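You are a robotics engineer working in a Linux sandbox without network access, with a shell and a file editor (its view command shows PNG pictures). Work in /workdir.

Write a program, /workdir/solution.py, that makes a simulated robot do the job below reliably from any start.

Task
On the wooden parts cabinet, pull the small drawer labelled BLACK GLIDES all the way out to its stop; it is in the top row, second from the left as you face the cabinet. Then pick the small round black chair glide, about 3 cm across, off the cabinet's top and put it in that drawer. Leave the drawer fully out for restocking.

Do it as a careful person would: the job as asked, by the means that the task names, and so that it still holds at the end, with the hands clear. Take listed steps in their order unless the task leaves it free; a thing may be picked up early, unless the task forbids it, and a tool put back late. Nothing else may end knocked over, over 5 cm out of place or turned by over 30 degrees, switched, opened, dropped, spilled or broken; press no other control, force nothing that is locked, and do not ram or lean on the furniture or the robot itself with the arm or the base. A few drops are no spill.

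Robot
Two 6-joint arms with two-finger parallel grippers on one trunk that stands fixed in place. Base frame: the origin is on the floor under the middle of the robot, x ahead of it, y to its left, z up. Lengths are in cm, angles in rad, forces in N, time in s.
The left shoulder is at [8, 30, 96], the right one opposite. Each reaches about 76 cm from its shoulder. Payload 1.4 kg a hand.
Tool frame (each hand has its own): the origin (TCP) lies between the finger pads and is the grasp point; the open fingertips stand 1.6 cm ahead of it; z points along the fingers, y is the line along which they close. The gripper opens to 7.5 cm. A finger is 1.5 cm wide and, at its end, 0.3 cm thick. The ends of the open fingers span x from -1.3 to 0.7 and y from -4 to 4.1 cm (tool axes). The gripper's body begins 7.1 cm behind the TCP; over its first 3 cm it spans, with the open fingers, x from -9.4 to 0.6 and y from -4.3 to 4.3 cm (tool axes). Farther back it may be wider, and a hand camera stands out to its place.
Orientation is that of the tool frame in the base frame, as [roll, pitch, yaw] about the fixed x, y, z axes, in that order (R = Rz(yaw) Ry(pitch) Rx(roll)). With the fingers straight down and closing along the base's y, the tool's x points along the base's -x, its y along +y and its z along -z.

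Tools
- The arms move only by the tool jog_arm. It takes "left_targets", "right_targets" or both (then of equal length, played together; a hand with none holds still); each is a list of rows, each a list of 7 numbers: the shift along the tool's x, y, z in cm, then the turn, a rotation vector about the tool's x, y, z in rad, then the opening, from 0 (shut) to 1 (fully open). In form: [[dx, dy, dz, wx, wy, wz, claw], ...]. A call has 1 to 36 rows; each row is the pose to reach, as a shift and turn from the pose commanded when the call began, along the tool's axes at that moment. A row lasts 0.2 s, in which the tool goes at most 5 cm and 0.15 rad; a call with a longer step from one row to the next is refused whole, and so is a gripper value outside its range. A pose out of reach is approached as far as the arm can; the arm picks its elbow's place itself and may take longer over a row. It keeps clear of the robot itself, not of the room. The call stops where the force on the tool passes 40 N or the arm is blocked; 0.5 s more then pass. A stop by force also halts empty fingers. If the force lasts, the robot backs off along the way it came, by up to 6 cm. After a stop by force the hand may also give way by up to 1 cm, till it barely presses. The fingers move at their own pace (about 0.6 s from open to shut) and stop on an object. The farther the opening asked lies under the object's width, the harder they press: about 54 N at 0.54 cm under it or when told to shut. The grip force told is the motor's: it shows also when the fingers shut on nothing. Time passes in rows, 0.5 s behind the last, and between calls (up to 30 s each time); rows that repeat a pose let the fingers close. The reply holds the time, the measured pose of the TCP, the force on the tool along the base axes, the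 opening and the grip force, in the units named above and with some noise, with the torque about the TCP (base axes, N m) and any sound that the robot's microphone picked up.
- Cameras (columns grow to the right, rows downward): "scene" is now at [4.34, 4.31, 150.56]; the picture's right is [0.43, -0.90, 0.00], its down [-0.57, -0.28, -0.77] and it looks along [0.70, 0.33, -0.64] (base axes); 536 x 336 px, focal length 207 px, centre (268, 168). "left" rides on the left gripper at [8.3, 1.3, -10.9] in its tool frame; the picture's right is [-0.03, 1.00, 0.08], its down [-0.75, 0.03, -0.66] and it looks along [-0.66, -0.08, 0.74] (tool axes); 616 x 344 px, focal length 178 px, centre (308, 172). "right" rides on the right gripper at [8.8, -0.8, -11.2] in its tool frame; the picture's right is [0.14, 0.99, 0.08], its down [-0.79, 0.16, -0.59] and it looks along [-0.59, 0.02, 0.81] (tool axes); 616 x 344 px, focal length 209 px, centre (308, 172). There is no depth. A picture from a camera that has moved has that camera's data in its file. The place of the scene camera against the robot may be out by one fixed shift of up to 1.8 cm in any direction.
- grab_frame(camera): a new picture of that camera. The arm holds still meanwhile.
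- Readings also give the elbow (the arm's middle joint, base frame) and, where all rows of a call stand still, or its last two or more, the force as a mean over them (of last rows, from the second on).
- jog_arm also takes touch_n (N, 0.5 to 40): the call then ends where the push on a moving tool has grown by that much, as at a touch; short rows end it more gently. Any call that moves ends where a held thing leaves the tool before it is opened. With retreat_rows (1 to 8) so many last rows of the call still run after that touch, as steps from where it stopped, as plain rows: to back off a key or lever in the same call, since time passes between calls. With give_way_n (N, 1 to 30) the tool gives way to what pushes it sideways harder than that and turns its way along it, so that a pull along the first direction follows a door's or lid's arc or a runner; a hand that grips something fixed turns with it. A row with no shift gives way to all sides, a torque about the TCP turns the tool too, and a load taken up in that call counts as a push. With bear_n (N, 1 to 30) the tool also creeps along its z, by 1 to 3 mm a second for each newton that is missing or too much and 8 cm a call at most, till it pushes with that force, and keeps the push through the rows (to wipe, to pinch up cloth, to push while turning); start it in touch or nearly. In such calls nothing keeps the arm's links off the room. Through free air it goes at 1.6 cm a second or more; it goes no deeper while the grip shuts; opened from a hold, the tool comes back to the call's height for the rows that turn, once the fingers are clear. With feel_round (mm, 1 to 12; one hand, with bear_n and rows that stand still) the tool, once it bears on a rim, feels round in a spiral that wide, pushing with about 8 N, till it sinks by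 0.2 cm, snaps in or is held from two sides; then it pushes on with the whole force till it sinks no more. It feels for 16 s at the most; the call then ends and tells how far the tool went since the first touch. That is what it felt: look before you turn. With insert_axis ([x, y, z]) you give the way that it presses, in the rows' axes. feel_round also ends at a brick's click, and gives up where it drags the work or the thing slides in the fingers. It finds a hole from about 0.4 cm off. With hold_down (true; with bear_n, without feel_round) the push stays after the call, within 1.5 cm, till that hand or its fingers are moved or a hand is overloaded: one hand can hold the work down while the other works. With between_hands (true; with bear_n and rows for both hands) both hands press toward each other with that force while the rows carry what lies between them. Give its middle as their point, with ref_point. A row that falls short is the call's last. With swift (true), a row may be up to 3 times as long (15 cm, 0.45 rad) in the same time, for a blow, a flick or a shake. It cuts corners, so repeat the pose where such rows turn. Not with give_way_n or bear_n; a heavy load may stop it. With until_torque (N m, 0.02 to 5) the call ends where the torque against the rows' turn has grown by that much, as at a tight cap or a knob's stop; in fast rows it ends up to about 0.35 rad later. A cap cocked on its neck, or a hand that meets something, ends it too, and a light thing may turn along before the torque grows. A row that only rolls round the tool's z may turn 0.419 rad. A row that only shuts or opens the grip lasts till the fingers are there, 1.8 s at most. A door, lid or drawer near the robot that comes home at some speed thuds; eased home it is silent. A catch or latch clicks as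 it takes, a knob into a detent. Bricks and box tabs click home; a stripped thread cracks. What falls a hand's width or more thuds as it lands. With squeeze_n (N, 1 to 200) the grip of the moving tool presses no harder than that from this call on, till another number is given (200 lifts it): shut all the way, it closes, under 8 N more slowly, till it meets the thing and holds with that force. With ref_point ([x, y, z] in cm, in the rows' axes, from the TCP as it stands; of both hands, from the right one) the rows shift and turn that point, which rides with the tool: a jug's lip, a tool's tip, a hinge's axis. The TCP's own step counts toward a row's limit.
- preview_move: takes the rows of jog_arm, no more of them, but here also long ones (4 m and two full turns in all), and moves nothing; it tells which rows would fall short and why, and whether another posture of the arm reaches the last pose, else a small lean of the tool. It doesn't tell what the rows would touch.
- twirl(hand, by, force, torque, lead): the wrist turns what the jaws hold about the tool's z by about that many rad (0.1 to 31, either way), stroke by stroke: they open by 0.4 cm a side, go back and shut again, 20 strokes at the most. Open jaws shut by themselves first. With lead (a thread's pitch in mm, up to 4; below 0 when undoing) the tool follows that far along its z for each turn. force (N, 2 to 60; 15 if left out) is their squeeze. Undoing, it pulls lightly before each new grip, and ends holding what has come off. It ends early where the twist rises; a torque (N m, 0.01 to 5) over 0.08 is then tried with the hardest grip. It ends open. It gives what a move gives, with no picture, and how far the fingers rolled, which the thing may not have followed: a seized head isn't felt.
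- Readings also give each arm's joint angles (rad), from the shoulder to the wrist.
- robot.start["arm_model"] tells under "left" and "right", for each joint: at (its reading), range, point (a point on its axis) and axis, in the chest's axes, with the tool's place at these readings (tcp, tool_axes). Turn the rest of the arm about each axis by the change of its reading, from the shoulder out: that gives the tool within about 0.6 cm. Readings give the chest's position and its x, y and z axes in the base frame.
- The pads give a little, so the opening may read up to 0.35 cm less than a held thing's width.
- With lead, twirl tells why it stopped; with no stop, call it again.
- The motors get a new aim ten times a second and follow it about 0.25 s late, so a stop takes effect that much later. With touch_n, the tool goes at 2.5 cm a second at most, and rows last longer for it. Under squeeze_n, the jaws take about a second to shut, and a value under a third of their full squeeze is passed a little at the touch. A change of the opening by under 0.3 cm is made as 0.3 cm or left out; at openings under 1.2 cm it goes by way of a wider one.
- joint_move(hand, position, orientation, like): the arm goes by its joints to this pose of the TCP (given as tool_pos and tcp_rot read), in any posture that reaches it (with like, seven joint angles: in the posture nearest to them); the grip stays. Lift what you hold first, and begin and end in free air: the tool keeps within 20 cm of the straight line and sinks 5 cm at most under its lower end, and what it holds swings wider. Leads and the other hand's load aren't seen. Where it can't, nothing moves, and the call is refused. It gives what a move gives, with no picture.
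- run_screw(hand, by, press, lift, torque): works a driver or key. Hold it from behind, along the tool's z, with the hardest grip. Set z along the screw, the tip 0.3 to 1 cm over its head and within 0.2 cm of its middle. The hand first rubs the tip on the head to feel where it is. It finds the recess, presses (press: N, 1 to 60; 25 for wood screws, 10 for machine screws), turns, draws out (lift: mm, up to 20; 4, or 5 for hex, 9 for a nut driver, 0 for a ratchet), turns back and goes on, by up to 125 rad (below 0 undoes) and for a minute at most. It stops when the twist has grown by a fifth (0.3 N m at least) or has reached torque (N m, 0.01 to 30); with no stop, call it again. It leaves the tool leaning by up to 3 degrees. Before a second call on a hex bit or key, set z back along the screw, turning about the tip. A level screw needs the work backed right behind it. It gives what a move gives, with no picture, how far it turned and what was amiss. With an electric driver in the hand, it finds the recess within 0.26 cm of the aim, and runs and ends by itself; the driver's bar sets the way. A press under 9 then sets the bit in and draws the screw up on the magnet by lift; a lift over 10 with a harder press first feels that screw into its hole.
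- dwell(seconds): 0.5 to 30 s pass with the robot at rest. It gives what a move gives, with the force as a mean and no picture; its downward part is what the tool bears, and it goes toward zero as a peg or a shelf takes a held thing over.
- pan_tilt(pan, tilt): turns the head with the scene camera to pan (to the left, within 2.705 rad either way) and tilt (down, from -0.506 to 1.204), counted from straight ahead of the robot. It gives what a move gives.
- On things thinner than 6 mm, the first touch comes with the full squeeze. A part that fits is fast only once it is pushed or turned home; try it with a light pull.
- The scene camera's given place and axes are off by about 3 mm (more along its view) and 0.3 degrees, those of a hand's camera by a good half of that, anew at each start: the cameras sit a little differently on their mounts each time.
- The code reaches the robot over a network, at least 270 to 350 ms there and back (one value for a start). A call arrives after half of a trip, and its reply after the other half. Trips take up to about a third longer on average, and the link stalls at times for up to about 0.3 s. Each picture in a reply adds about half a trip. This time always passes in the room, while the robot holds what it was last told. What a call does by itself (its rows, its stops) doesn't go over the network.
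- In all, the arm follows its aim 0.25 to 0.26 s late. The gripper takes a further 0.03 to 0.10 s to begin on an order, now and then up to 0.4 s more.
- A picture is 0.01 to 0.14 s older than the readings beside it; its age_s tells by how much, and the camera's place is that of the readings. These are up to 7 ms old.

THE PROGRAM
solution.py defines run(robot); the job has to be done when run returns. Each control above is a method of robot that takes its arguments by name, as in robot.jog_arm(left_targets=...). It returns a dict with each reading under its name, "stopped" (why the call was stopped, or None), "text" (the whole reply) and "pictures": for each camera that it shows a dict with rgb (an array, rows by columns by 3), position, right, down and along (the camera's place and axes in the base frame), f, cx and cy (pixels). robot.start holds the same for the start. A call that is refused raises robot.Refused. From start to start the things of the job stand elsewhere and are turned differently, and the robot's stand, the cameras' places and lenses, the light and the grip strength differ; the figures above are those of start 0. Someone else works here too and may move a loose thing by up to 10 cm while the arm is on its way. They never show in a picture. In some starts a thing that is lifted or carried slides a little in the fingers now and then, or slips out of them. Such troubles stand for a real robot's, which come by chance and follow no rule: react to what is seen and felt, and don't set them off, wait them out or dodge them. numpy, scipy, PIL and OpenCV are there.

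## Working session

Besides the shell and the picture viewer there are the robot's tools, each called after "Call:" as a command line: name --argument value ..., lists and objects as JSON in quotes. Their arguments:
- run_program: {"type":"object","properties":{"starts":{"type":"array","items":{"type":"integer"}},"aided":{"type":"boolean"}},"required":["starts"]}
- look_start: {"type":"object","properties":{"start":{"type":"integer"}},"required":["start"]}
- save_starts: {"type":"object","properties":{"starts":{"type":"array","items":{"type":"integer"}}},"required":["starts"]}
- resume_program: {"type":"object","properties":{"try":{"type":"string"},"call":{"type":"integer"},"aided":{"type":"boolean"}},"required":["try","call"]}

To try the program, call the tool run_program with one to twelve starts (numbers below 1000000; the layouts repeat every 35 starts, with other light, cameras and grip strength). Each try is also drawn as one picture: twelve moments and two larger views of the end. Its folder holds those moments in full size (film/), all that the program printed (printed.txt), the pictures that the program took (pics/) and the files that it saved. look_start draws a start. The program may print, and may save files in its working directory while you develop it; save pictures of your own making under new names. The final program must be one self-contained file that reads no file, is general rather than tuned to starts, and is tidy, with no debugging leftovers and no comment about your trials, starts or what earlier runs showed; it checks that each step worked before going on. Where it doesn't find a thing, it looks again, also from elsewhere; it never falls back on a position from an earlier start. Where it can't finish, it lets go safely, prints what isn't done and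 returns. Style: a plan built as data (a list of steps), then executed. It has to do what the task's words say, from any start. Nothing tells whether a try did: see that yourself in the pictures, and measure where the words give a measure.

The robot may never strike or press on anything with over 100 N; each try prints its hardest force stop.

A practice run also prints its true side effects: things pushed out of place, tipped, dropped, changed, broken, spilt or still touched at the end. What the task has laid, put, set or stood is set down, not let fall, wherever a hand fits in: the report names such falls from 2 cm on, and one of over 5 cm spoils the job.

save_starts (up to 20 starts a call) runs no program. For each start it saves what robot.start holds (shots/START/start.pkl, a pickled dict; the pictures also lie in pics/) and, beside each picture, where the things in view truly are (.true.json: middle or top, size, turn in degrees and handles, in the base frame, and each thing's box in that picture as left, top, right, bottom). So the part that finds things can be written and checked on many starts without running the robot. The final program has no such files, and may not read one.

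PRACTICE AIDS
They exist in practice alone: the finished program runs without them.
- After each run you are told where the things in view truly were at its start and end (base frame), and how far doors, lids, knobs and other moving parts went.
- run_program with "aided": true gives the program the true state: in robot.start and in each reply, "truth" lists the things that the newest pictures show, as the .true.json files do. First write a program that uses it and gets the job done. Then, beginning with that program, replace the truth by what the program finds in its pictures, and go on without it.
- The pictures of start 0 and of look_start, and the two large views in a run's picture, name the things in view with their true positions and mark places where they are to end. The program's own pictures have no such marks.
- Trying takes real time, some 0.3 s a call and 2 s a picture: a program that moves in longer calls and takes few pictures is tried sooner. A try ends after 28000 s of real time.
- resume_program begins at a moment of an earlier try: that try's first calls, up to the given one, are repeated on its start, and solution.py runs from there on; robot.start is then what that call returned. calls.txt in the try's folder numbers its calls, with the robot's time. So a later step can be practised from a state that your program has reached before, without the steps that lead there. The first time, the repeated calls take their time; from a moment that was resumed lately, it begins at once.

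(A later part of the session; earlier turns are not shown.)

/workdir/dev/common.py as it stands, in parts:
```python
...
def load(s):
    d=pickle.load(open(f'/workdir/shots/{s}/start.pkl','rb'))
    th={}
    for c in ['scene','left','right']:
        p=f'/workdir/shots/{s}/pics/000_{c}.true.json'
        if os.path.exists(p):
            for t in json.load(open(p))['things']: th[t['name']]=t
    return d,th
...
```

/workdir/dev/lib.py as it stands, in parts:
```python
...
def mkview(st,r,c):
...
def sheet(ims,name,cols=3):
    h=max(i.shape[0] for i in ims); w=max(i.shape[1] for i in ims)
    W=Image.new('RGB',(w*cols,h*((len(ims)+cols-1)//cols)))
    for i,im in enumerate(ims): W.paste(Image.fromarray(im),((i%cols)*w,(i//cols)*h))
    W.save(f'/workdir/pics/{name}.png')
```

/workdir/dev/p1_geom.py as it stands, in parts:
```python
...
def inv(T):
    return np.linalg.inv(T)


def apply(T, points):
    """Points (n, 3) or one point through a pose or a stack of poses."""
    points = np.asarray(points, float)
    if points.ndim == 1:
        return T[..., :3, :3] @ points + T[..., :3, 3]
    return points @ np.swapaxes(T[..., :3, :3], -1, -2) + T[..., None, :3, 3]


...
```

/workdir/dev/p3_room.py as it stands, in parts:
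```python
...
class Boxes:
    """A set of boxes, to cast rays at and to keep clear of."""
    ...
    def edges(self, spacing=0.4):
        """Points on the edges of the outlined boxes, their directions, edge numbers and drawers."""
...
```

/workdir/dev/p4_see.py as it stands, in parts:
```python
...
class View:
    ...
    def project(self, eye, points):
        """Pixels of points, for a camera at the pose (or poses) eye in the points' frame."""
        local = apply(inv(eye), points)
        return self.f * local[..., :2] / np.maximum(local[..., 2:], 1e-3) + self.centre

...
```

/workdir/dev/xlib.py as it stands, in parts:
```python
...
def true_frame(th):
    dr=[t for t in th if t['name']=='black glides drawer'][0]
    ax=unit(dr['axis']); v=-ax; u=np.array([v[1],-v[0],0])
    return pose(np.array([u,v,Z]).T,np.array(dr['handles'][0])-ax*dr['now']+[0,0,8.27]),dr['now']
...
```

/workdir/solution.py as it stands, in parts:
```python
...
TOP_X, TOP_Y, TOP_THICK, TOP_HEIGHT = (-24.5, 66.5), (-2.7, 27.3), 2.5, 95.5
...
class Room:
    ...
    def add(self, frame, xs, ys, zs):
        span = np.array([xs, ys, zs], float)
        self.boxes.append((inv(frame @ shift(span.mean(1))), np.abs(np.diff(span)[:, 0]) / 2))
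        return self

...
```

```bash
cd /workdir/dev && cat xlib.py x1.py; cat t5.py t6.py; ls ../runs; ls ../runs/005_start7; nproc; free -g
```

```text
import pickle
def tool(d,h): return pose(Rotation.from_euler('xyz',d[h+'_tcp_rot']).as_matrix(),d[h+'_tool_pos'])
def cam(p): return pose(np.array([p['right'],p['down'],p['along']]).T,p['position'])
def model(d,h): return ArmModel(d['arm_model'][h],pose(np.array(d['chest axes']).T,d['chest position']),inv(tool(d,h))@cam(d['pictures'][h]))
def true_frame(th):
    dr=[t for t in th if t['name']=='black glides drawer'][0]
    ax=unit(dr['axis']); v=-ax; u=np.array([v[1],-v[0],0])
    return pose(np.array([u,v,Z]).T,np.array(dr['handles'][0])-ax*dr['now']+[0,0,8.27]),dr['now']
def mkroom(C,out):
    r=Room()
    r.add(C,TOP_X,TOP_Y,(-2.5,0)).add(C,(-23,65),(2.3,28),(-100,0)).add(C,(-200,200),(28,60),(-100,100))
    r.add(C,(-21,63),(-4.2,3),(-100,-15.5)).add(C,(-21,63),(-1,3),(-100,0)).add(C,(-16,66),(-3,28),(0,10.5))
    r.add(C,(-6.8,6.8),(2.3-out,3),(-11.5,-3.5))
    r.add(np.eye(4),(-30,16),(-40,40),(80,89.3))
    return r
class H:
    def __init__(s,robot,h):
        s.robot=robot; s.h=h; s.r=robot.start; s.m=model(s.r,h); s.pics=[]
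    @property
    def T(s): return tool(s.r,s.h)
    @property
    def q(s): return np.array(s.r[s.h+'_joint angles'])[JOINTS]
    def follow(s,poses,op=7.5,**kw):
        T0=s.T
        while len(poses):
            rel=inv(T0)@np.array(poses[:36]); T0=poses[:36][-1]; poses=poses[36:]
            rows=np.c_[rel[:,:3,3],rotvec(rel),np.full(len(rel),op/7.5)]
            s.r=s.robot.jog_arm(**{s.h+'_targets':rows.tolist()},**kw)
            print('t',s.r['t'],'n',len(rows),'err',(s.T[:3,3]-T0[:3,3]).round(2),np.degrees(rotvec(s.T@inv(T0))).round(1),'F',s.r[s.h+'_contact_force'],'w',s.r[s.h+'_width'],s.r[s.h+'_grasp_force'],s.r['stopped'],list(s.r['pictures']))
    def line(s,T,op=7.5,step=2.,hold=0,**kw):
        T0=s.T; rel=inv(T0)@T; v=np.r_[rel[:3,3],rotvec(rel)]
        n=int(max(np.linalg.norm(v[:3])/step,np.linalg.norm(v[3:])/.1))+1
        s.follow([T0@twist(v*k/n) for k in list(range(1,n+1))+[n]*hold],op,**kw)
    def go(s,T,room,op=7.5):
        q,mg=s.m.inverse(T); path=find_path(s.m,room,s.q,q,op); print('path',len(path),mg)
        Q=np.vstack([joint_line(a,b,0.01) for a,b in zip(path,path[1:])]); P=s.m.forward(Q); P=s.T@inv(P[0])@P
        out=[P[0]]
        for p in P[1:]:
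            d=inv(out[-1])@p
            if np.linalg.norm(d[:3,3])>3.5 or np.linalg.norm(rotvec(d))>.11: out.append(p)
        s.follow(out[1:]+[P[-1]],op)
    def snap(s,c=None,tag=''):
        r={**s.r,**s.robot.grab_frame(camera=c or s.h)}; s.r=r; s.pics.append((tag,s.h,r)); return r
R0=np.array([-Z,-X,Y]).T
def grip(phi,th,psi=0): return turn(Y,phi)@R0@turn(Y,th)@turn(X,psi)
import pickle
def tool(d,h): return pose(Rotation.from_euler('xyz',d[h+'_tcp_rot']).as_matrix(),d[h+'_tool_pos'])
def cam(p): return pose(np.array([p['right'],p['down'],p['along']]).T,p['position'])
def model(d,h): return ArmModel(d['arm_model'][h],pose(np.array(d['chest axes']).T,d['chest position']),inv(tool(d,h))@cam(d['pictures'][h]))
def true_frame(th):
    dr=[t for t in th if t['name']=='black glides drawer'][0]
    ax=unit(dr['axis']); v=-ax; u=np.array([v[1],-v[0],0])
    return pose(np.array([u,v,Z]).T,np.array(dr['handles'][0])-ax*dr['now']+[0,0,8.27]),dr['now']
def mkroom(C,out):
    r=Room()
    r.add(C,TOP_X,TOP_Y,(-2.5,0)).add(C,(-23,65),(2.3,28),(-100,0)).add(C,(-200,200),(28,60),(-100,100))
    r.add(C,(-21,63),(-4.2,3),(-100,-15.5)).add(C,(-21,63),(-1,3),(-100,0)).add(C,(-16,66),(-3,28),(0,10.5))
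    r.add(C,(-6.8,6.8),(2.3-out,3),(-11.5,-3.5))
    r.add(np.eye(4),(-30,16),(-40,40),(80,89.3))
    return r
class H:
    def __init__(s,robot,h):
        s.robot=robot; s.h=h; s.r=robot.start; s.m=model(s.r,h); s.pics=[]
    @property
    def T(s): return tool(s.r,s.h)
    @property
    def q(s): return np.array(s.r[s.h+'_joint angles'])[JOINTS]
    def follow(s,poses,op=7.5,**kw):
        T0=s.T
        while len(poses):
            rel=inv(T0)@np.array(poses[:36]); T0=poses[:36][-1]; poses=poses[36:]
            rows=np.c_[rel[:,:3,3],rotvec(rel),np.full(len(rel),op/7.5)]
            s.r=s.robot.jog_arm(**{s.h+'_targets':rows.tolist()},**kw)
            print('t',s.r['t'],'n',len(rows),'err',(s.T[:3,3]-T0[:3,3]).round(2),np.degrees(rotvec(s.T@inv(T0))).round(1),'F',s.r[s.h+'_contact_force'],'w',s.r[s.h+'_width'],s.r[s.h+'_grasp_force'],s.r['stopped'],list(s.r['pictures']))
    def line(s,T,op=7.5,step=2.,hold=0,**kw):
        T0=s.T; rel=inv(T0)@T; v=np.r_[rel[:3,3],rotvec(rel)]
        n=int(max(np.linalg.norm(v[:3])/step,np.linalg.norm(v[3:])/.1))+1
        s.follow([T0@twist(v*k/n) for k in list(range(1,n+1))+[n]*hold],op,**kw)
    def go(s,T,room,op=7.5):
        q,mg=s.m.inverse(T); path=find_path(s.m,room,s.q,q,op); print('path',len(path),mg)
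        Q=np.vstack([joint_line(a,b,0.01) for a,b in zip(path,path[1:])]); P=s.m.forward(Q); P=s.T@inv(P[0])@P
        out=[P[0]]
        for p in P[1:]:
            d=inv(out[-1])@p
            if np.linalg.norm(d[:3,3])>3.5 or np.linalg.norm(rotvec(d))>.11: out.append(p)
        s.follow(out[1:]+[P[-1]],op)
    def snap(s,c=None,tag=''):
        r={**s.r,**s.robot.grab_frame(camera=c or s.h)}; s.r=r; s.pics.append((tag,s.h,r)); return r
R0=np.array([-Z,-X,Y]).T
def grip(phi,th,psi=0): return turn(Y,phi)@R0@turn(Y,th)@turn(X,psi)
def run(robot):
    C,out=true_frame(robot.start['truth'])
    room=mkroom(C,out); best=None
    for h in ('left','right'):
        m=model(robot.start,h)
        ph,th=grid(np.radians(np.arange(-180,180,10)),np.radians(np.arange(-30,46,5)))
        R=grip(ph,th); sc=np.inf
        for y in (-out,-8,-16.4,-20):
            q,mg=m.inverse(C@pose(R,[0,y,KNOB_Z]))
            sc=np.minimum(sc,np.minimum(np.minimum(mg*8,room.gaps(m,q)[:,30:].min(1)),3))
        sc=sc-abs(th)*.5-abs(ph)*.1; i=sc.argmax(); print(h,sc[i],np.degrees([ph[i],th[i]]))
        if best is None or sc[i]>best[0]: best=(sc[i],h,R[i],ph[i],th[i])
    _,h,R,ph,th=best; a=H(robot,h)
    a.go(C@pose(R,[0,-out-14,KNOB_Z]),room); a.snap(); print(a.r['text'])
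    for d in (14,9,5,3):
        a.line(C@pose(R,[0,-out-d,KNOB_Z])); a.snap()
    a.line(C@pose(R,[0,-out-.4,KNOB_Z]),op=5); a.snap(); a.snap('scene')
    a.line(C@pose(R,[0,-out-.4,KNOB_Z]),op=5); a.snap()
    a.line(a.T,op=0,hold=3); a.snap()
    p0=a.T[:3,3]
    for d in (10-out,4,1.5,1,1,1,1):
        a.line(shift(-d*C[:3,1])@a.T,op=0,step=1.); a.snap(); print('moved',((a.T[:3,3]-p0)@C[:3,:3]).round(2),(np.array(a.r[h+'_contact_force'])@C[:3,:3]).round(1),[t['now'] for t in a.r['truth'] if t['name']=='black glides drawer'])
    print(a.r['text'])
    a.line(a.T,op=5,hold=3); a.snap()
    a.line(shift(-2*C[:3,1]+2*Z)@a.T,op=5); a.snap()
    a.line(shift(12*Z)@a.T); a.snap(); a.snap('scene')
    a.line(C@pose(grip(0,1.3),[0,-9,5])); a.snap(); a.snap('scene')
    print([t for t in a.r["truth"] if "glide" in t["name"] and "size" in t])
    pickle.dump((robot.start,a.pics),open('log.pkl','wb'))
from lib import *
ims=[];out={}
for s in eval(sys.argv[1]):
    d,th=load(s); t0=time.time()
    v=mkview(d,d,'scene'); G=cabinet_guesses(v,4); t1=time.time()
    R=[]
    for g in G:
        c=Cabinet(g); e,q=fit_cabinet(v,c,2.0); R.append((q,c,e))
    q,c,e=max(R,key=lambda r:r[0])
    err=inv(true_frame(th))@c.frame if 'black glides drawer' in th else np.eye(4)
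    print(s,[round(float(r[0]),2) for r in R],err[:3,3].round(2),np.degrees(rotvec(err))[2].round(2),round(c.out[WANTED],1),th and th['black glides drawer']['now'],round(t1-t0,1),round(time.time()-t1,1),flush=True)
    ims.append(draw(v,e,c,text=str(s))); out[s]=(c.frame,c.out,e)
sheet(ims[:4],'a',2)
pickle.dump(out,open('fits.pkl','wb'))
from lib import *
items=[]
st,pics=pickle.load(open('../runs/005_start7/log.pkl','rb'))
for i in (0,2,4,10,17,18,20):
    r=pics[i][2]; items.append((7,st,r,'left',[t['now'] for t in r['truth'] if t['name']=='black glides drawer'][0]))
for s in (0,2,3,6,7,8,11,15,16,17,22,27,29,31,32,33,34):
    d,th=load(s); items.append((s,d,d,'right',0))
for s in (0,1,3,4,7,8,16,21,22,28,9,5):
    d,th=load(s); items.append((s,d,d,'left',0))
ims=[];out=[]
for s,st,r,c,now in items:
    C=true_frame(load(s)[1]); v=mkview(st,r,c); cab=Cabinet(C); cab.out[WANTED]=now; m=model(st,c)
    e0=inv(C)@v.pose; T0=e0@inv(m.camera)
    e,q=fit_eye(v,e0,cab,T0[:3,3],[1.2,1.2,1.2,.05,.05,.05])
    T=e@inv(m.camera)
    print(s,c,round(q,2),(T[:3,3]-T0[:3,3]).round(2),np.degrees(rotvec(T@inv(T0))).round(1),cab.out[WANTED].round(2))
    ims.append(draw(v,e,cab,1,f'{s} {q:.2f}')); out.append((v,e,cab.out,q))
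sheet(ims[:15],'a',3)
pickle.dump([(it,e,o,q) for it,(v,e,o,q) in zip(items,out)],open('hfits.pkl','wb'))
002_start1
004_start0
004_start7
005_start7
006_start26
calls.txt
film
film.png
log.pkl
pics
printed.txt
solution.py
2
               total        used        free      shared  buff/cache   available
Mem:               3           0           3           0           0           3
Swap:              0           0           0
```

View /workdir/runs/005_start7/film.png

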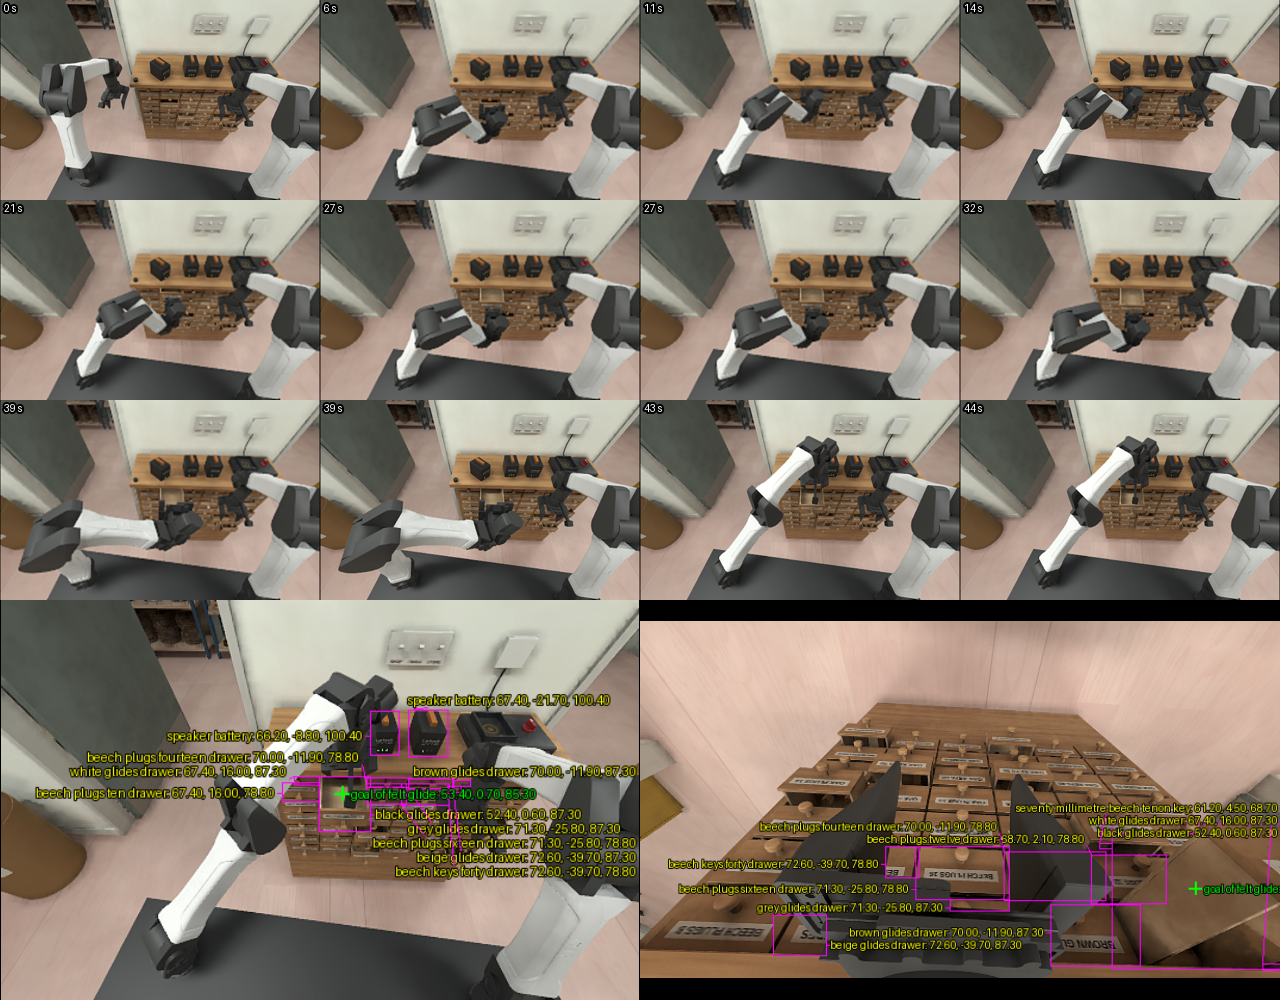

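```bash
cd /workdir/dev && cat ../runs/005_start7/printed.txt | cut -c1-260 | head -90; cat t8.py; cat o5.txt
```

```text
left 2.32623486503235 [ 0. 10.]
right 2.326003790674714 [ 0. 10.]
path 4 0.4851620511403616
t 4.5 n 17 err [-0.08 -0.03  0.15] [ 0.3  0.2 -0.3] F [-0.9, 1.8, 1.8] w 7.49 0.1 None []
taken
t 5.9 n 1 err [-0.01  0.04 -0.12] [ 0.1  0.1 -0. ] F [-1.5, 2.6, 2.3] w 7.49 0.0 None []
t 7.8 n 3 err [-0.14 -0.    0.26] [-1.1 -0.8  0.5] F [-3.3, 2.9, 2.1] w 7.49 0.2 None []
t 9.7 n 3 err [-0.04 -0.05  0.09] [-0.3 -0.1  0.3] F [-4.2, 3.0, 2.5] w 7.49 0.1 None []
t 11.3 n 2 err [ 0.18 -0.02 -0.01] [ 0.1 -0.1 -0.4] F [-3.4, 2.3, 2.1] w 7.49 0.1 None []
t 13.2 n 2 err [-0.92 -0.24  0.1 ] [ 0.1 -0.1 -0.3] F [0.0, -1.3, 0.1] w 4.99 0.0 stopped in row 2 (left hand): the force on the tool passed its limit at 40 N (the readings are from after the stop); the commanded pose is now the measured one []
t 15.1 n 1 err [-0.82 -0.14  0.01] [ 0.2 -0.1 -0.2] F [-13.3, 6.8, 2.1] w 4.97 0.1 None []
t 17.4 n 4 err [ 0.02 -0.09  0.01] [ 0.3  0.2 -0.4] F [-9.4, 3.8, 3.4] w 2.09 60.1 None []
t 20.9 n 11 err [ 1.68 -0.34 -0.11] [-1.8 -0.3 -1. ] F [8.6, -4.8, 0.2] w 2.06 60.2 None []
moved [ 0.49 -8.36 -0.11] [5.6 8.1 0.2] [7.89]
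t 23.1 n 5 err [-0.06 -0.08 -0.16] [-0.2  0.4  0.4] F [7.7, -4.4, -0.9] w 2.06 60.1 None []
moved [  0.57 -12.42  -0.27] [ 5.1  7.3 -0.9] [11.86]
t 24.8 n 2 err [ 0.04 -0.03 -0.04] [-0.1 -0.1  0.2] F [7.4, -3.4, -0.1] w 2.06 60.4 None []
moved [  0.6  -13.88  -0.31] [ 4.   7.1 -0.1] [13.29]
t 26.5 n 2 err [ 0.02  0.01 -0.02] [-0. -0.  0.] F [7.9, -3.4, -0.1] w 2.06 60.0 None []
moved [  0.59 -14.86  -0.33] [ 4.1  7.6 -0.1] [14.39]
t 28.0 n 1 err [-0.08 -0.03 -0.04] [-0.   0.2 -0.1] F [7.9, -3.7, -0.8] w 2.06 60.2 None []
moved [  0.61 -15.95  -0.37] [ 4.4  7.5 -0.8] [15.36]
t 29.7 n 2 err [-0.04 -0.01 -0.01] [-0.1  0.   0.1] F [8.1, -2.8, -1.1] w 2.06 60.2 None []
moved [  0.62 -16.99  -0.38] [ 3.5  7.8 -1.1] [16.36]
t 31.4 n 2 err [ 0.81 -0.03 -0.04] [-0.5  0.3  0.1] F [14.7, -6.1, -0.8] w 2.04 60.2 None []
moved [  0.72 -17.19  -0.42] [ 7.4 14.1 -0.8] [16.4]
taken
t 34.5 n 4 err [ 0.22  0.13 -0.02] [ 0.1 -0.3 -0.1] F [0.1, 0.5, 0.1] w 5.04 0.0 None []
t 36.2 n 2 err [-1.63  0.13 -0.07] [2.4 0.2 0.8] F [2.3, -3.8, -2.5] w 5.04 0.0 None []
t 38.6 n 6 err [-0.21  0.31 -0.35] [ 0.4  0.  -0.3] F [2.5, 1.5, -3.4] w 7.49 0.0 None []
t 42.5 n 12 err [-1.3  -0.74  0.83] [ -1.1 -12.4   0.4] F [-6.6, 5.3, -4.9] w 7.49 0.1 None []
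[{'name': 'felt glide', 'centre': [54.4, 21.4, 96.2], 'size': [2.7, 2.7, 1.6], 'yaw': -174.0, 'tilt': 0, 'foot_top_z': [95.4, 97.0]}]
from lib import *
F=pickle.load(open('hfits.pkl','rb'))
def rectv(v,e,o,a,b,na,nb):
    i,j=np.meshgrid(np.arange(na),np.arange(nb)); P=np.array(o)+i[...,None]*np.array(a)+j[...,None]*np.array(b)
    uv=v.project(e,P.reshape(-1,3)).reshape(nb,na,2).astype(np.float32)
    return cv2.remap(v.rgb,uv[...,0],uv[...,1],cv2.INTER_CUBIC)
c=[]
for (s,st,r,cn,now),e,o,q in F:
    v=None
    for k,(col,row) in enumerate(DRAWERS):
        K=KNOB+PITCH*[col,0,row]-o[k]*Y; d=K-e[:3,3]; L=np.linalg.norm(d)
        if L<38 and abs(d[1])/L<.66 and o[k]<.1:
            v=v or mkview(st,r,cn)
            if v.index(v.project(e,K+BALL*1.5))[2].all():
                b=unit(np.cross(d,Y)); S=50
                im=rectv(v,e,K-2*Y-2*b,Y/S,b/S,6*S,4*S); im=(im*200/np.percentile(im,98)).clip(0,255).astype(np.uint8); ov=im.copy()
                for j in range(7): cv2.line(ov,(j*S,0),(j*S,999),(255,0,0) if j==2 else (0,255,255),1); cv2.line(ov,(0,j*S),(999,j*S),(255,0,0) if j==2 else (0,255,255),1)
                cv2.putText(ov,f'{d[1]/L:.2f}',(4,14),0,.5,(255,255,255),2)
                c.append(cv2.addWeighted(im,.7,ov,.3,0))
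sheet(c[:10],'a',5)
(s,st,r,cn,now),e,o,q=F[6]; v=mkview(st,r,cn); cab=Cabinet(None); cab.out=o
B=Boxes(); cab.add_tray(B,WANTED); B.outlined=[True]*4
im=cv2.resize(v.rgb,None,fx=5,fy=5,interpolation=cv2.INTER_CUBIC).clip(0,255).astype(np.uint8)
for p in (v.project(e,B.edges()[0])+.5)*5: cv2.circle(im,(int(p[0]),int(p[1])),1,(0,0,255),-1)
Image.fromarray(im[:800,1050:2300][::-1,::-1]).save('../pics/b.png')
0 [0.81, 0.8, 0.82, 0.81] [ 0.48 -1.22  0.45] -0.17 1.9 0.0 2.3 0.8
1 [0.88, 0.89, 0.84, 0.86] [ 0.21  1.36 -0.12] -0.4 2.8 2.57 2.2 0.7
2 [0.87, 0.68, 0.89, 0.36] [1.07 0.76 0.07] 0.41 2.8 2.57 2.2 0.8
3 [0.9, 0.9, 0.59, 0.73] [ 0.54 -1.11  0.41] -0.12 2.9 2.57 2.2 0.7
4 [0.86, 0.84, 0.81, 0.62] [ 0.69 -0.21  0.75] -0.11 2.9 2.89 2.2 0.8
5 [0.76, 0.34, 0.53, 0.84] [ 0.95 -1.4   1.29] 0.1 0.0 3.03 2.2 0.7
6 [0.83, 0.85, 0.68, 0.66] [-0.17  0.49  0.37] 0.23 3.0 3.0 2.2 0.7
7 [0.84, 0.81, 0.81, 0.81] [0.04 1.14 0.61] -0.1 1.6 0.0 2.2 0.8
8 [0.9, 0.89, 0.9, 0.31] [-0.74  1.06  0.45] 0.21 2.9 2.94 2.1 0.7
9 [0.75, 0.36, 0.75, 0.48] [-0.42  1.31 -0.02] -0.18 4.1 0.0 2.2 0.7
10 [0.89, 0.83, 0.86, 0.89] [-0.4  -0.6   0.32] -0.09 2.8 0.0 2.1 0.8
11 [0.82, 0.82, 0.29, 0.83] [-0.26 -0.5   0.25] 0.26 3.4 3.1 2.1 0.7
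12 [0.95, 0.95, 0.82, 0.89] [-0.52 -0.05  0.08] -0.13 1.8 0.0 2.1 0.7
13 [0.78, 0.68, 0.75, 0.77] [-0.9   0.49  0.55] -0.22 3.6 0.0 2.1 0.7
14 [0.75, 0.77, 0.74, 0.75] [-0.61  0.56  0.62] -0.04 3.8 0.0 2.1 0.7
15 [0.88, 0.89, 0.85, 0.6] [-2.1  -0.48  0.74] 0.43 2.1 0.0 2.1 0.7
16 [0.83, 0.83, 0.83, 0.81] [-0.82  1.03  0.21] 0.12 2.2 0.0 2.1 0.8
17 [0.88, 0.85, 0.87, 0.86] [ 0.72  1.17 -0.12] -0.13 2.6 0.0 2.1 0.7
18 [0.87, 0.85, 0.87, 0.86] [0. 0. 0.] 0.0 3.4 {} 2.1 0.7
19 [0.78, 0.64, 0.81, 0.55] [-0.71  1.17  0.47] -0.09 3.7 2.68 2.1 0.7
20 [0.9, 0.91, 0.37, 0.27] [-0.9  -0.6   0.21] 0.41 2.6 2.59 2.1 0.7
21 [0.9, 0.83, 0.88, 0.65] [-1.02  1.57  1.02] 0.14 1.7 0.0 2.1 0.8
22 [0.89, 0.87, 0.88, 0.48] [-1.46  0.25  0.25] 0.08 3.2 3.16 2.3 0.8
23 [0.86, 0.84, 0.5, 0.33] [ 1.71  1.05 -0.16] -0.19 3.4 2.78 2.1 0.7
24 [0.85, 0.74, 0.68, 0.55] [ 0.85 -0.04  0.45] 0.2 2.4 0.0 2.1 0.7
25 [0.88, 0.88, 0.5, 0.86] [-0.35 -1.13  0.65] 0.09 2.2 0.0 2.2 0.8
26 [0.87, 0.71, 0.88, 0.84] [-0.82  0.1   0.49] -0.18 3.0 2.78 2.2 0.8
27 [0.86, 0.84, 0.87, 0.85] [ 1.12 -0.47  0.55] 0.02 3.7 0.0 2.2 0.7
28 [0.83, 0.84, 0.76, 0.84] [ 1.13 -0.84  0.01] -0.36 1.3 0.0 2.1 0.8
29 [0.79, 0.62, 0.79, 0.38] [-0.56 -0.12  0.31] -0.3 0.0 2.93 2.2 0.7
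30 [0.74, 0.66, 0.75, 0.46] [1.08 0.93 0.73] -0.29 0.0 0.0 2.2 0.7
31 [0.94, 0.95, 0.95, 0.83] [-0.21  1.35 -0.56] -0.47 3.2 3.14 2.1 0.7
32 [0.8, 0.78, 0.8, 0.55] [-0.58 -1.45  0.56] 0.45 2.1 0.0 2.2 0.7
33 [0.81, 0.83, 0.82, 0.83] [0.96 0.52 0.14] 0.26 3.4 0.0 2.1 0.8
34 [0.86, 0.87, 0.86, 0.64] [0.87 0.63 0.2 ] 0.09 3.1 2.8 2.2 0.8
```

```bash
cd /workdir/dev && cat > t9.py <<'E'
from lib import *
for s in range(35):
    d,th=load(s)
    if not th: print(s,'none'); continue
    C=true_frame(th); Ci=inv(C); yaw=np.degrees(np.arctan2(C[1,0],C[0,0]))
    L=[]
    for c in ('scene','left','right'):
        p=f'/workdir/shots/{s}/pics/000_{c}.true.json'
        if os.path.exists(p): L+=json.load(open(p))['things']
    B={tuple(t['centre']):t for t in L if 'batter' in t['name'] and 'centre' in t}
    g=th.get('felt glide')
    print(s,'sh',apply(Ci,[8,30,96])[:2].round(0),apply(Ci,[8,-30,96])[:2].round(0),'G',g and apply(Ci,g['centre']).round(1),g and g['size'],g and g['tilt'],'B',[(apply(Ci,t['centre']).round(1).tolist(),t['size'],round((t['yaw']-yaw)%180)) for t in sorted(B.values(),key=lambda t:apply(Ci,t['centre'])[0])][:2])
print(set(t['name'] for t in L if 'drawer' not in t['name']))
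E
python3 t9.py
```

```text
0 sh [-47. -35.] [  0. -73.] G [-19.6  10.5   0.8] [2.8, 2.8, 1.7] 0 B []
1 sh [-35. -37.] [ 11. -75.] G [-10.3  10.    0.8] [2.7, 2.7, 1.5] 0 B [([1.1, 10.7, 5.0], [7.0, 10.0, 10.1], 147)]
2 sh [-61. -24.] [-16. -63.] G [-10.3   4.1   0.7] [2.9, 2.9, 1.5] 0 B [([14.0, 3.1, 5.0], [7.0, 10.0, 10.1], 3)]
3 sh [-34. -44.] [ 26. -46.] G [-13.2   7.9   0.8] [2.6, 2.6, 1.7] 0 B [([-5.7, 5.7, 5.0], [7.0, 10.0, 10.1], 152), ([6.0, 8.9, 5.0], [7.0, 10.0, 10.1], 3)]
4 sh [-44. -35.] [ -2. -78.] G [-13.7  10.8   0.7] [2.7, 2.7, 1.5] 0 B [([1.0, 0.8, 5.0], [7.0, 10.0, 10.1], 6)]
5 sh [-52.  18.] [-47. -42.] G [-18.5  10.6   0.7] [2.9, 2.9, 1.5] 0 B [([-7.1, 6.2, 5.0], [7.0, 10.0, 10.1], 146), ([4.8, 8.9, 5.0], [7.0, 10.0, 10.1], 4)]Traceback (most recent call last):
  File "/workdir/dev/t9.py", line 12, in <module>
    print(s,'sh',apply(Ci,[8,30,96])[:2].round(0),apply(Ci,[8,-30,96])[:2].round(0),'G',g and apply(Ci,g['centre']).round(1),g and g['size'],g and g['tilt'],'B',[(apply(Ci,t['centre']).round(1).tolist(),t['size'],round((t['yaw']-yaw)%180)) for t in sorted(B.values(),key=lambda t:apply(Ci,t['centre'])[0])][:2])
                                                                                                                                                                                                           ~^^^^^^^^
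KeyError: 'size'
```

Call:
save_starts --starts '[48,49,53,59,65,38,55,50]'

```text
shots/48: start.pkl, pics/000_scene.true.json, pics/000_right.true.json, pics/000_left.true.json
shots/49: start.pkl, pics/000_scene.true.json, pics/000_right.true.json, pics/000_left.true.json
shots/53: start.pkl, 
shots/59: start.pkl, pics/000_scene.true.json, pics/000_right.true.json, pics/000_left.true.json
shots/65: start.pkl, pics/000_scene.true.json, pics/000_right.true.json, pics/000_left.true.json
shots/38: start.pkl, pics/000_scene.true.json, pics/000_right.true.json, pics/000_left.true.json
shots/55: start.pkl, pics/000_scene.true.json, pics/000_right.true.json, pics/000_left.true.json
shots/50: start.pkl, pics/000_scene.true.json, pics/000_right.true.json, pics/000_left.true.json
```

```bash
cd /workdir/dev && cat >> lib.py <<'E'

def truth(s):
    d,th=load(s)
    if not th: return d,None,None,[]
    C=true_frame(th); Ci=inv(C); yaw=np.degrees(np.arctan2(C[1,0],C[0,0])); L=[]
    for c in ('scene','left','right'):
        p=f'/workdir/shots/{s}/pics/000_{c}.true.json'
        if os.path.exists(p): L+=json.load(open(p))['things']
    B={tuple(t['centre']):t for t in L if t['name']=='speaker battery' and 'size' in t}
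    g=th.get('felt glide')
    return d,C,g and np.r_[apply(Ci,g['centre']),g['size'][0]],sorted([tuple(np.r_[apply(Ci,t['centre'])[:2],(t['yaw']-yaw)%180].round(1).tolist()) for t in B.values()])
E
cat > t9.py <<'E'
from lib import *
for s in list(range(35))+[38,48,49,50,55,59,65]:
    d,C,g,B=truth(s)
    if C is None: continue
    Ci=inv(C)
    print(s,apply(Ci,[8,30,96])[:2].round(0),apply(Ci,[8,-30,96])[:2].round(0),'G',None if g is None else g.round(1),B[:2])
E
python3 t9.py
```

```text
0 [-47. -35.] [  0. -73.] G [-19.6  10.5   0.8   2.8] []
1 [-35. -37.] [ 11. -75.] G [-10.3  10.    0.8   2.7] [(1.1, 10.7, 147.1)]
2 [-61. -24.] [-16. -63.] G [-10.3   4.1   0.7   2.9] [(14.0, 3.1, 3.5)]
3 [-34. -44.] [ 26. -46.] G [-13.2   7.9   0.8   2.6] [(-5.7, 5.7, 151.5), (6.0, 8.9, 2.5)]
4 [-44. -35.] [ -2. -78.] G [-13.7  10.8   0.7   2.7] [(1.0, 0.8, 5.8)]
5 [-52.  18.] [-47. -42.] G [-18.5  10.6   0.7   2.9] [(-7.1, 6.2, 145.6), (4.8, 8.9, 3.6)]
6 [-26. -44.] [ 34. -39.] G [-8.   4.4  0.8  2.6] [(14.0, 1.3, 3.0), (27.1, 1.3, 0.0)]
7 [-33. -45.] [ 26. -51.] G [-20.6  -0.1   0.8   2.7] [(-7.1, 5.5, 43.7), (10.6, 8.9, 2.7)]
8 [-32. -44.] [ 27. -51.] G [-21.    3.6   0.8   2.6] [(16.5, 8.9, 0.3)]
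9 [-51.   7.] [-50. -53.] G [-8.9  8.   0.8  2.6] [(-1.6, 5.1, 165.0), (14.0, 1.4, 3.0)]
10 [-55. -16.] [-10. -56.] G [-8.5 11.4  0.7  2.8] [(-0.5, 4.7, 41.7), (14.1, 3.3, 2.7)]
11 [-54. -14.] [-12. -57.] G [-11.3   1.5   0.8   2.5] [(-3.5, 11.1, 170.6)]
12 [  6. -64.] [ 51. -25.] G [-15.7   5.9   0.8   2.8] [(22.0, 8.9, 180.0)]
13 [-57.  -6.] [-20. -53.] G [-14.9  22.    0.8   2.9] [(-0.1, 15.2, 55.1)]
14 [-50.  -3.] [-13. -50.] G [-13.3  22.7   0.8   2.8] []
15 [-25. -47.] [ 35. -42.] G None [(-10.4, 7.4, 170.9), (17.5, 8.9, 179.9)]
16 [-28. -45.] [ 31. -41.] G [-17.8   7.4   0.8   2.7] [(-7.2, 9.4, 169.2), (17.2, 8.9, 0.2)]
17 [-31. -36.] [ 29. -39.] G [-16.3  12.    0.8   2.5] [(18.4, 8.9, 3.0), (31.4, 8.9, 0.0)]
19 [-56.   1.] [-53. -59.] G None [(2.8, 8.4, 160.9)]
20 [-23. -34.] [ 23. -72.] G [-3.5 11.4  0.7  2.7] []
21 [-43. -27.] [ -3. -72.] G [-10.5  18.5   0.8   2.7] [(-2.2, 5.8, 11.8), (10.2, 8.8, 2.8)]
22 [-27. -46.] [ 32. -40.] G [-4.5  7.6  0.8  2.7] []
23 [-56. -13.] [-60. -72.] G [-19.2  12.1   0.8   2.6] [(-11.0, 10.2, 175.0)]
24 [-23. -25.] [ 23. -63.] G [-14.6  25.7   0.8   2.8] [(2.4, 18.9, 19.4)]
25 [-51. -22.] [ -6. -61.] G [-13.3  13.    0.8   2.7] [(-4.1, 6.4, 1.7)]
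26 [  1. -63.] [ 46. -23.] G [-20.1  -1.2   0.8   2.7] [(18.0, 8.9, 179.5)]
27 [-27. -45.] [ 33. -46.] G [-15.1  10.8   0.7   2.6] [(1.0, 1.7, 6.1), (14.0, 1.7, 3.1)]
28 [-48. -33.] [-10. -79.] G [-15.3  17.5   0.8   2.9] [(-10.5, 6.1, 171.7)]
29 [-61. -10.] [-15. -48.] G [-15.9  15.7   0.8   2.6] []
30 [-59.   6.] [-53. -54.] G [-15.1  22.3   0.9   2.6] [(-0.2, 7.8, 151.8)]
31 [-37. -57.] [ 22. -51.] G [-20.4   2.3   0.8   2.7] [(0.9, 0.7, 5.9), (14.0, 0.7, 2.9)]
32 [-35. -46.] [ 25. -45.] G [-15.7   1.2   0.8   2.8] [(1.0, 7.4, 142.9), (14.0, 3.5, 2.9)]
33 [-48. -10.] [ -4. -50.] G [-19.5  14.5   0.7   2.5] [(-9.5, 11.0, 45.0), (5.1, 8.8, 3.0)]
34 [-37. -44.] [ 23. -42.] G [-13.9   4.4   0.8   2.9] [(-0.2, 7.4, 148.4), (18.0, 8.8, 3.4)]
38 [-34. -44.] [ 26. -46.] G [-13.2   7.9   0.8   2.6] [(-5.7, 5.7, 151.5), (6.0, 8.9, 2.5)]
48 [-57.  -6.] [-20. -53.] G [-14.9  22.    0.8   2.9] [(-0.1, 15.2, 55.1)]
49 [-50.  -3.] [-13. -50.] G [-13.3  22.7   0.8   2.8] []
50 [-25. -47.] [ 35. -42.] G [-12.   17.    0.8   2.8] [(-10.4, 7.4, 170.9), (17.5, 8.9, 179.9)]
55 [-23. -34.] [ 23. -72.] G [-3.5 11.4  0.7  2.7] [(1.0, 3.1, 6.1)]
59 [-23. -25.] [ 23. -63.] G [-14.6  25.7   0.8   2.8] [(2.4, 18.9, 19.4)]
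65 [-59.   6.] [-53. -54.] G None [(-0.2, 7.8, 151.8)]
```

```bash
cd /workdir/dev && cat > t10.py <<'E'
from lib import *
F=pickle.load(open('fits.pkl','rb')); ims=[]
for s in (24,5,9,30):
    d,th=load(s); v=mkview(d,d,'scene'); e=F[s][2]; S=5
    im=cv2.resize(v.rgb,None,fx=S,fy=S,interpolation=cv2.INTER_CUBIC).clip(0,255).astype(np.uint8)
    for y,c in ((26.85,(255,0,0)),(30,(0,255,0)),(34,(0,0,255))):
        for p in (v.project(e,np.array([[x,y,-HEIGHT] for x in np.arange(-80,-20,2.)]))+.5)*S: cv2.circle(im,(int(p[0]),int(p[1])),1,c,-1)
    for p in (v.project(e,Boxes().add(TOP_X,TOP_Y,(0,0),outlined=True).edges(2)[0])+.5)*S: cv2.circle(im,(int(p[0]),int(p[1])),1,(255,0,0),-1)
    c=(v.project(e,np.array([-24,27,-22.]))*S).astype(int)
    ims.append(im[max(c[1]-330,0):c[1]+270,max(c[0]-350,0):c[0]+350])
sheet(ims,'a',2)
E
python3 t10.py
```

```text
(no output)
```

View /workdir/pics/a.png

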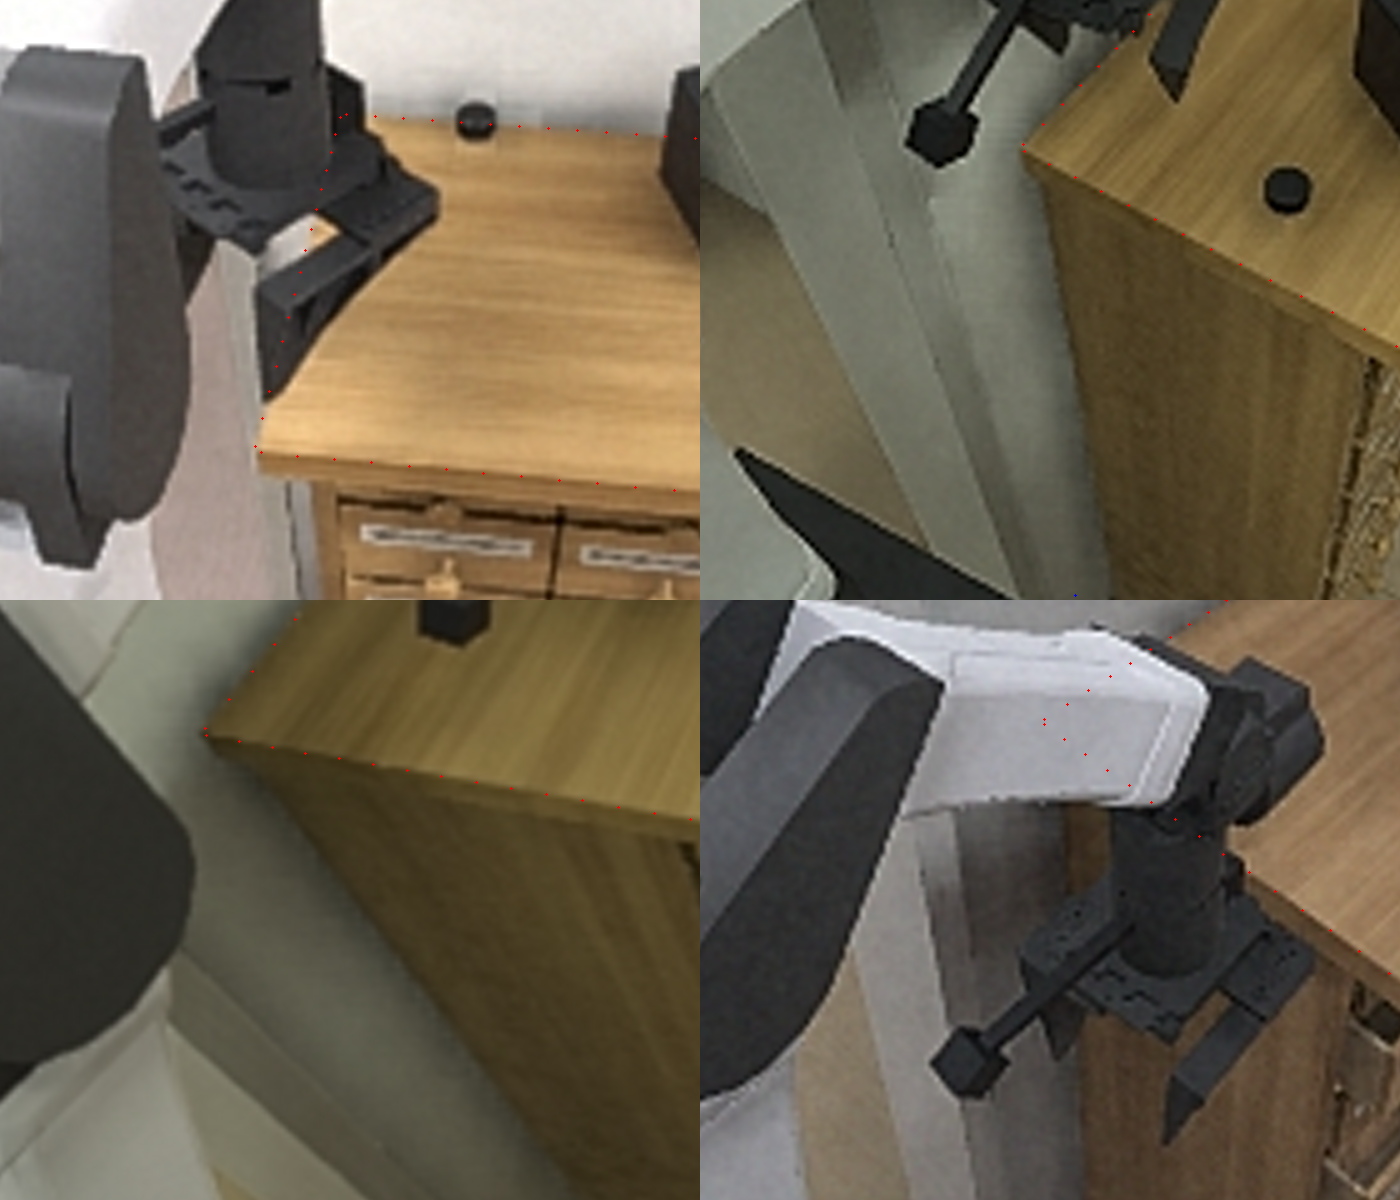

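```bash
cd /workdir/dev && cat >> lib.py <<'E'
def rectv(v,e,o,a,b,na,nb,img=None):
    i,j=np.meshgrid(np.arange(na),np.arange(nb)); P=np.array(o)+i[...,None]*np.array(a)+j[...,None]*np.array(b)
    uv=v.project(e,P.reshape(-1,3)).reshape(nb,na,2).astype(np.float32)
    return cv2.remap(v.rgb if img is None else img,uv[...,0],uv[...,1],cv2.INTER_CUBIC)
E
cat > t10.py <<'E'
from lib import *
F=pickle.load(open('fits.pkl','rb')); ims=[]
for s in (5,9,19,23,30,13,14,12,26):
    d,th=load(s); v=mkview(d,d,'scene'); e=F[s][2]; S=8
    x0=-65 if s not in (12,26) else 55
    im=rectv(v,e,[x0,50,-HEIGHT],X/S,-Y/S,55*S,45*S).clip(0,255).astype(np.uint8)
    for y,c in ((26.85,(255,0,0)),(30,(0,255,0)),(34,(0,0,255))):
        for x in range(0,440,12): cv2.circle(im,(x,int((50-y)*S)),1,c,-1)
    cv2.putText(im,str(s),(4,14),0,.45,(255,255,0),1); ims.append(im)
sheet(ims,'a',3)
E
python3 t10.py
```

```text
(no output)
```

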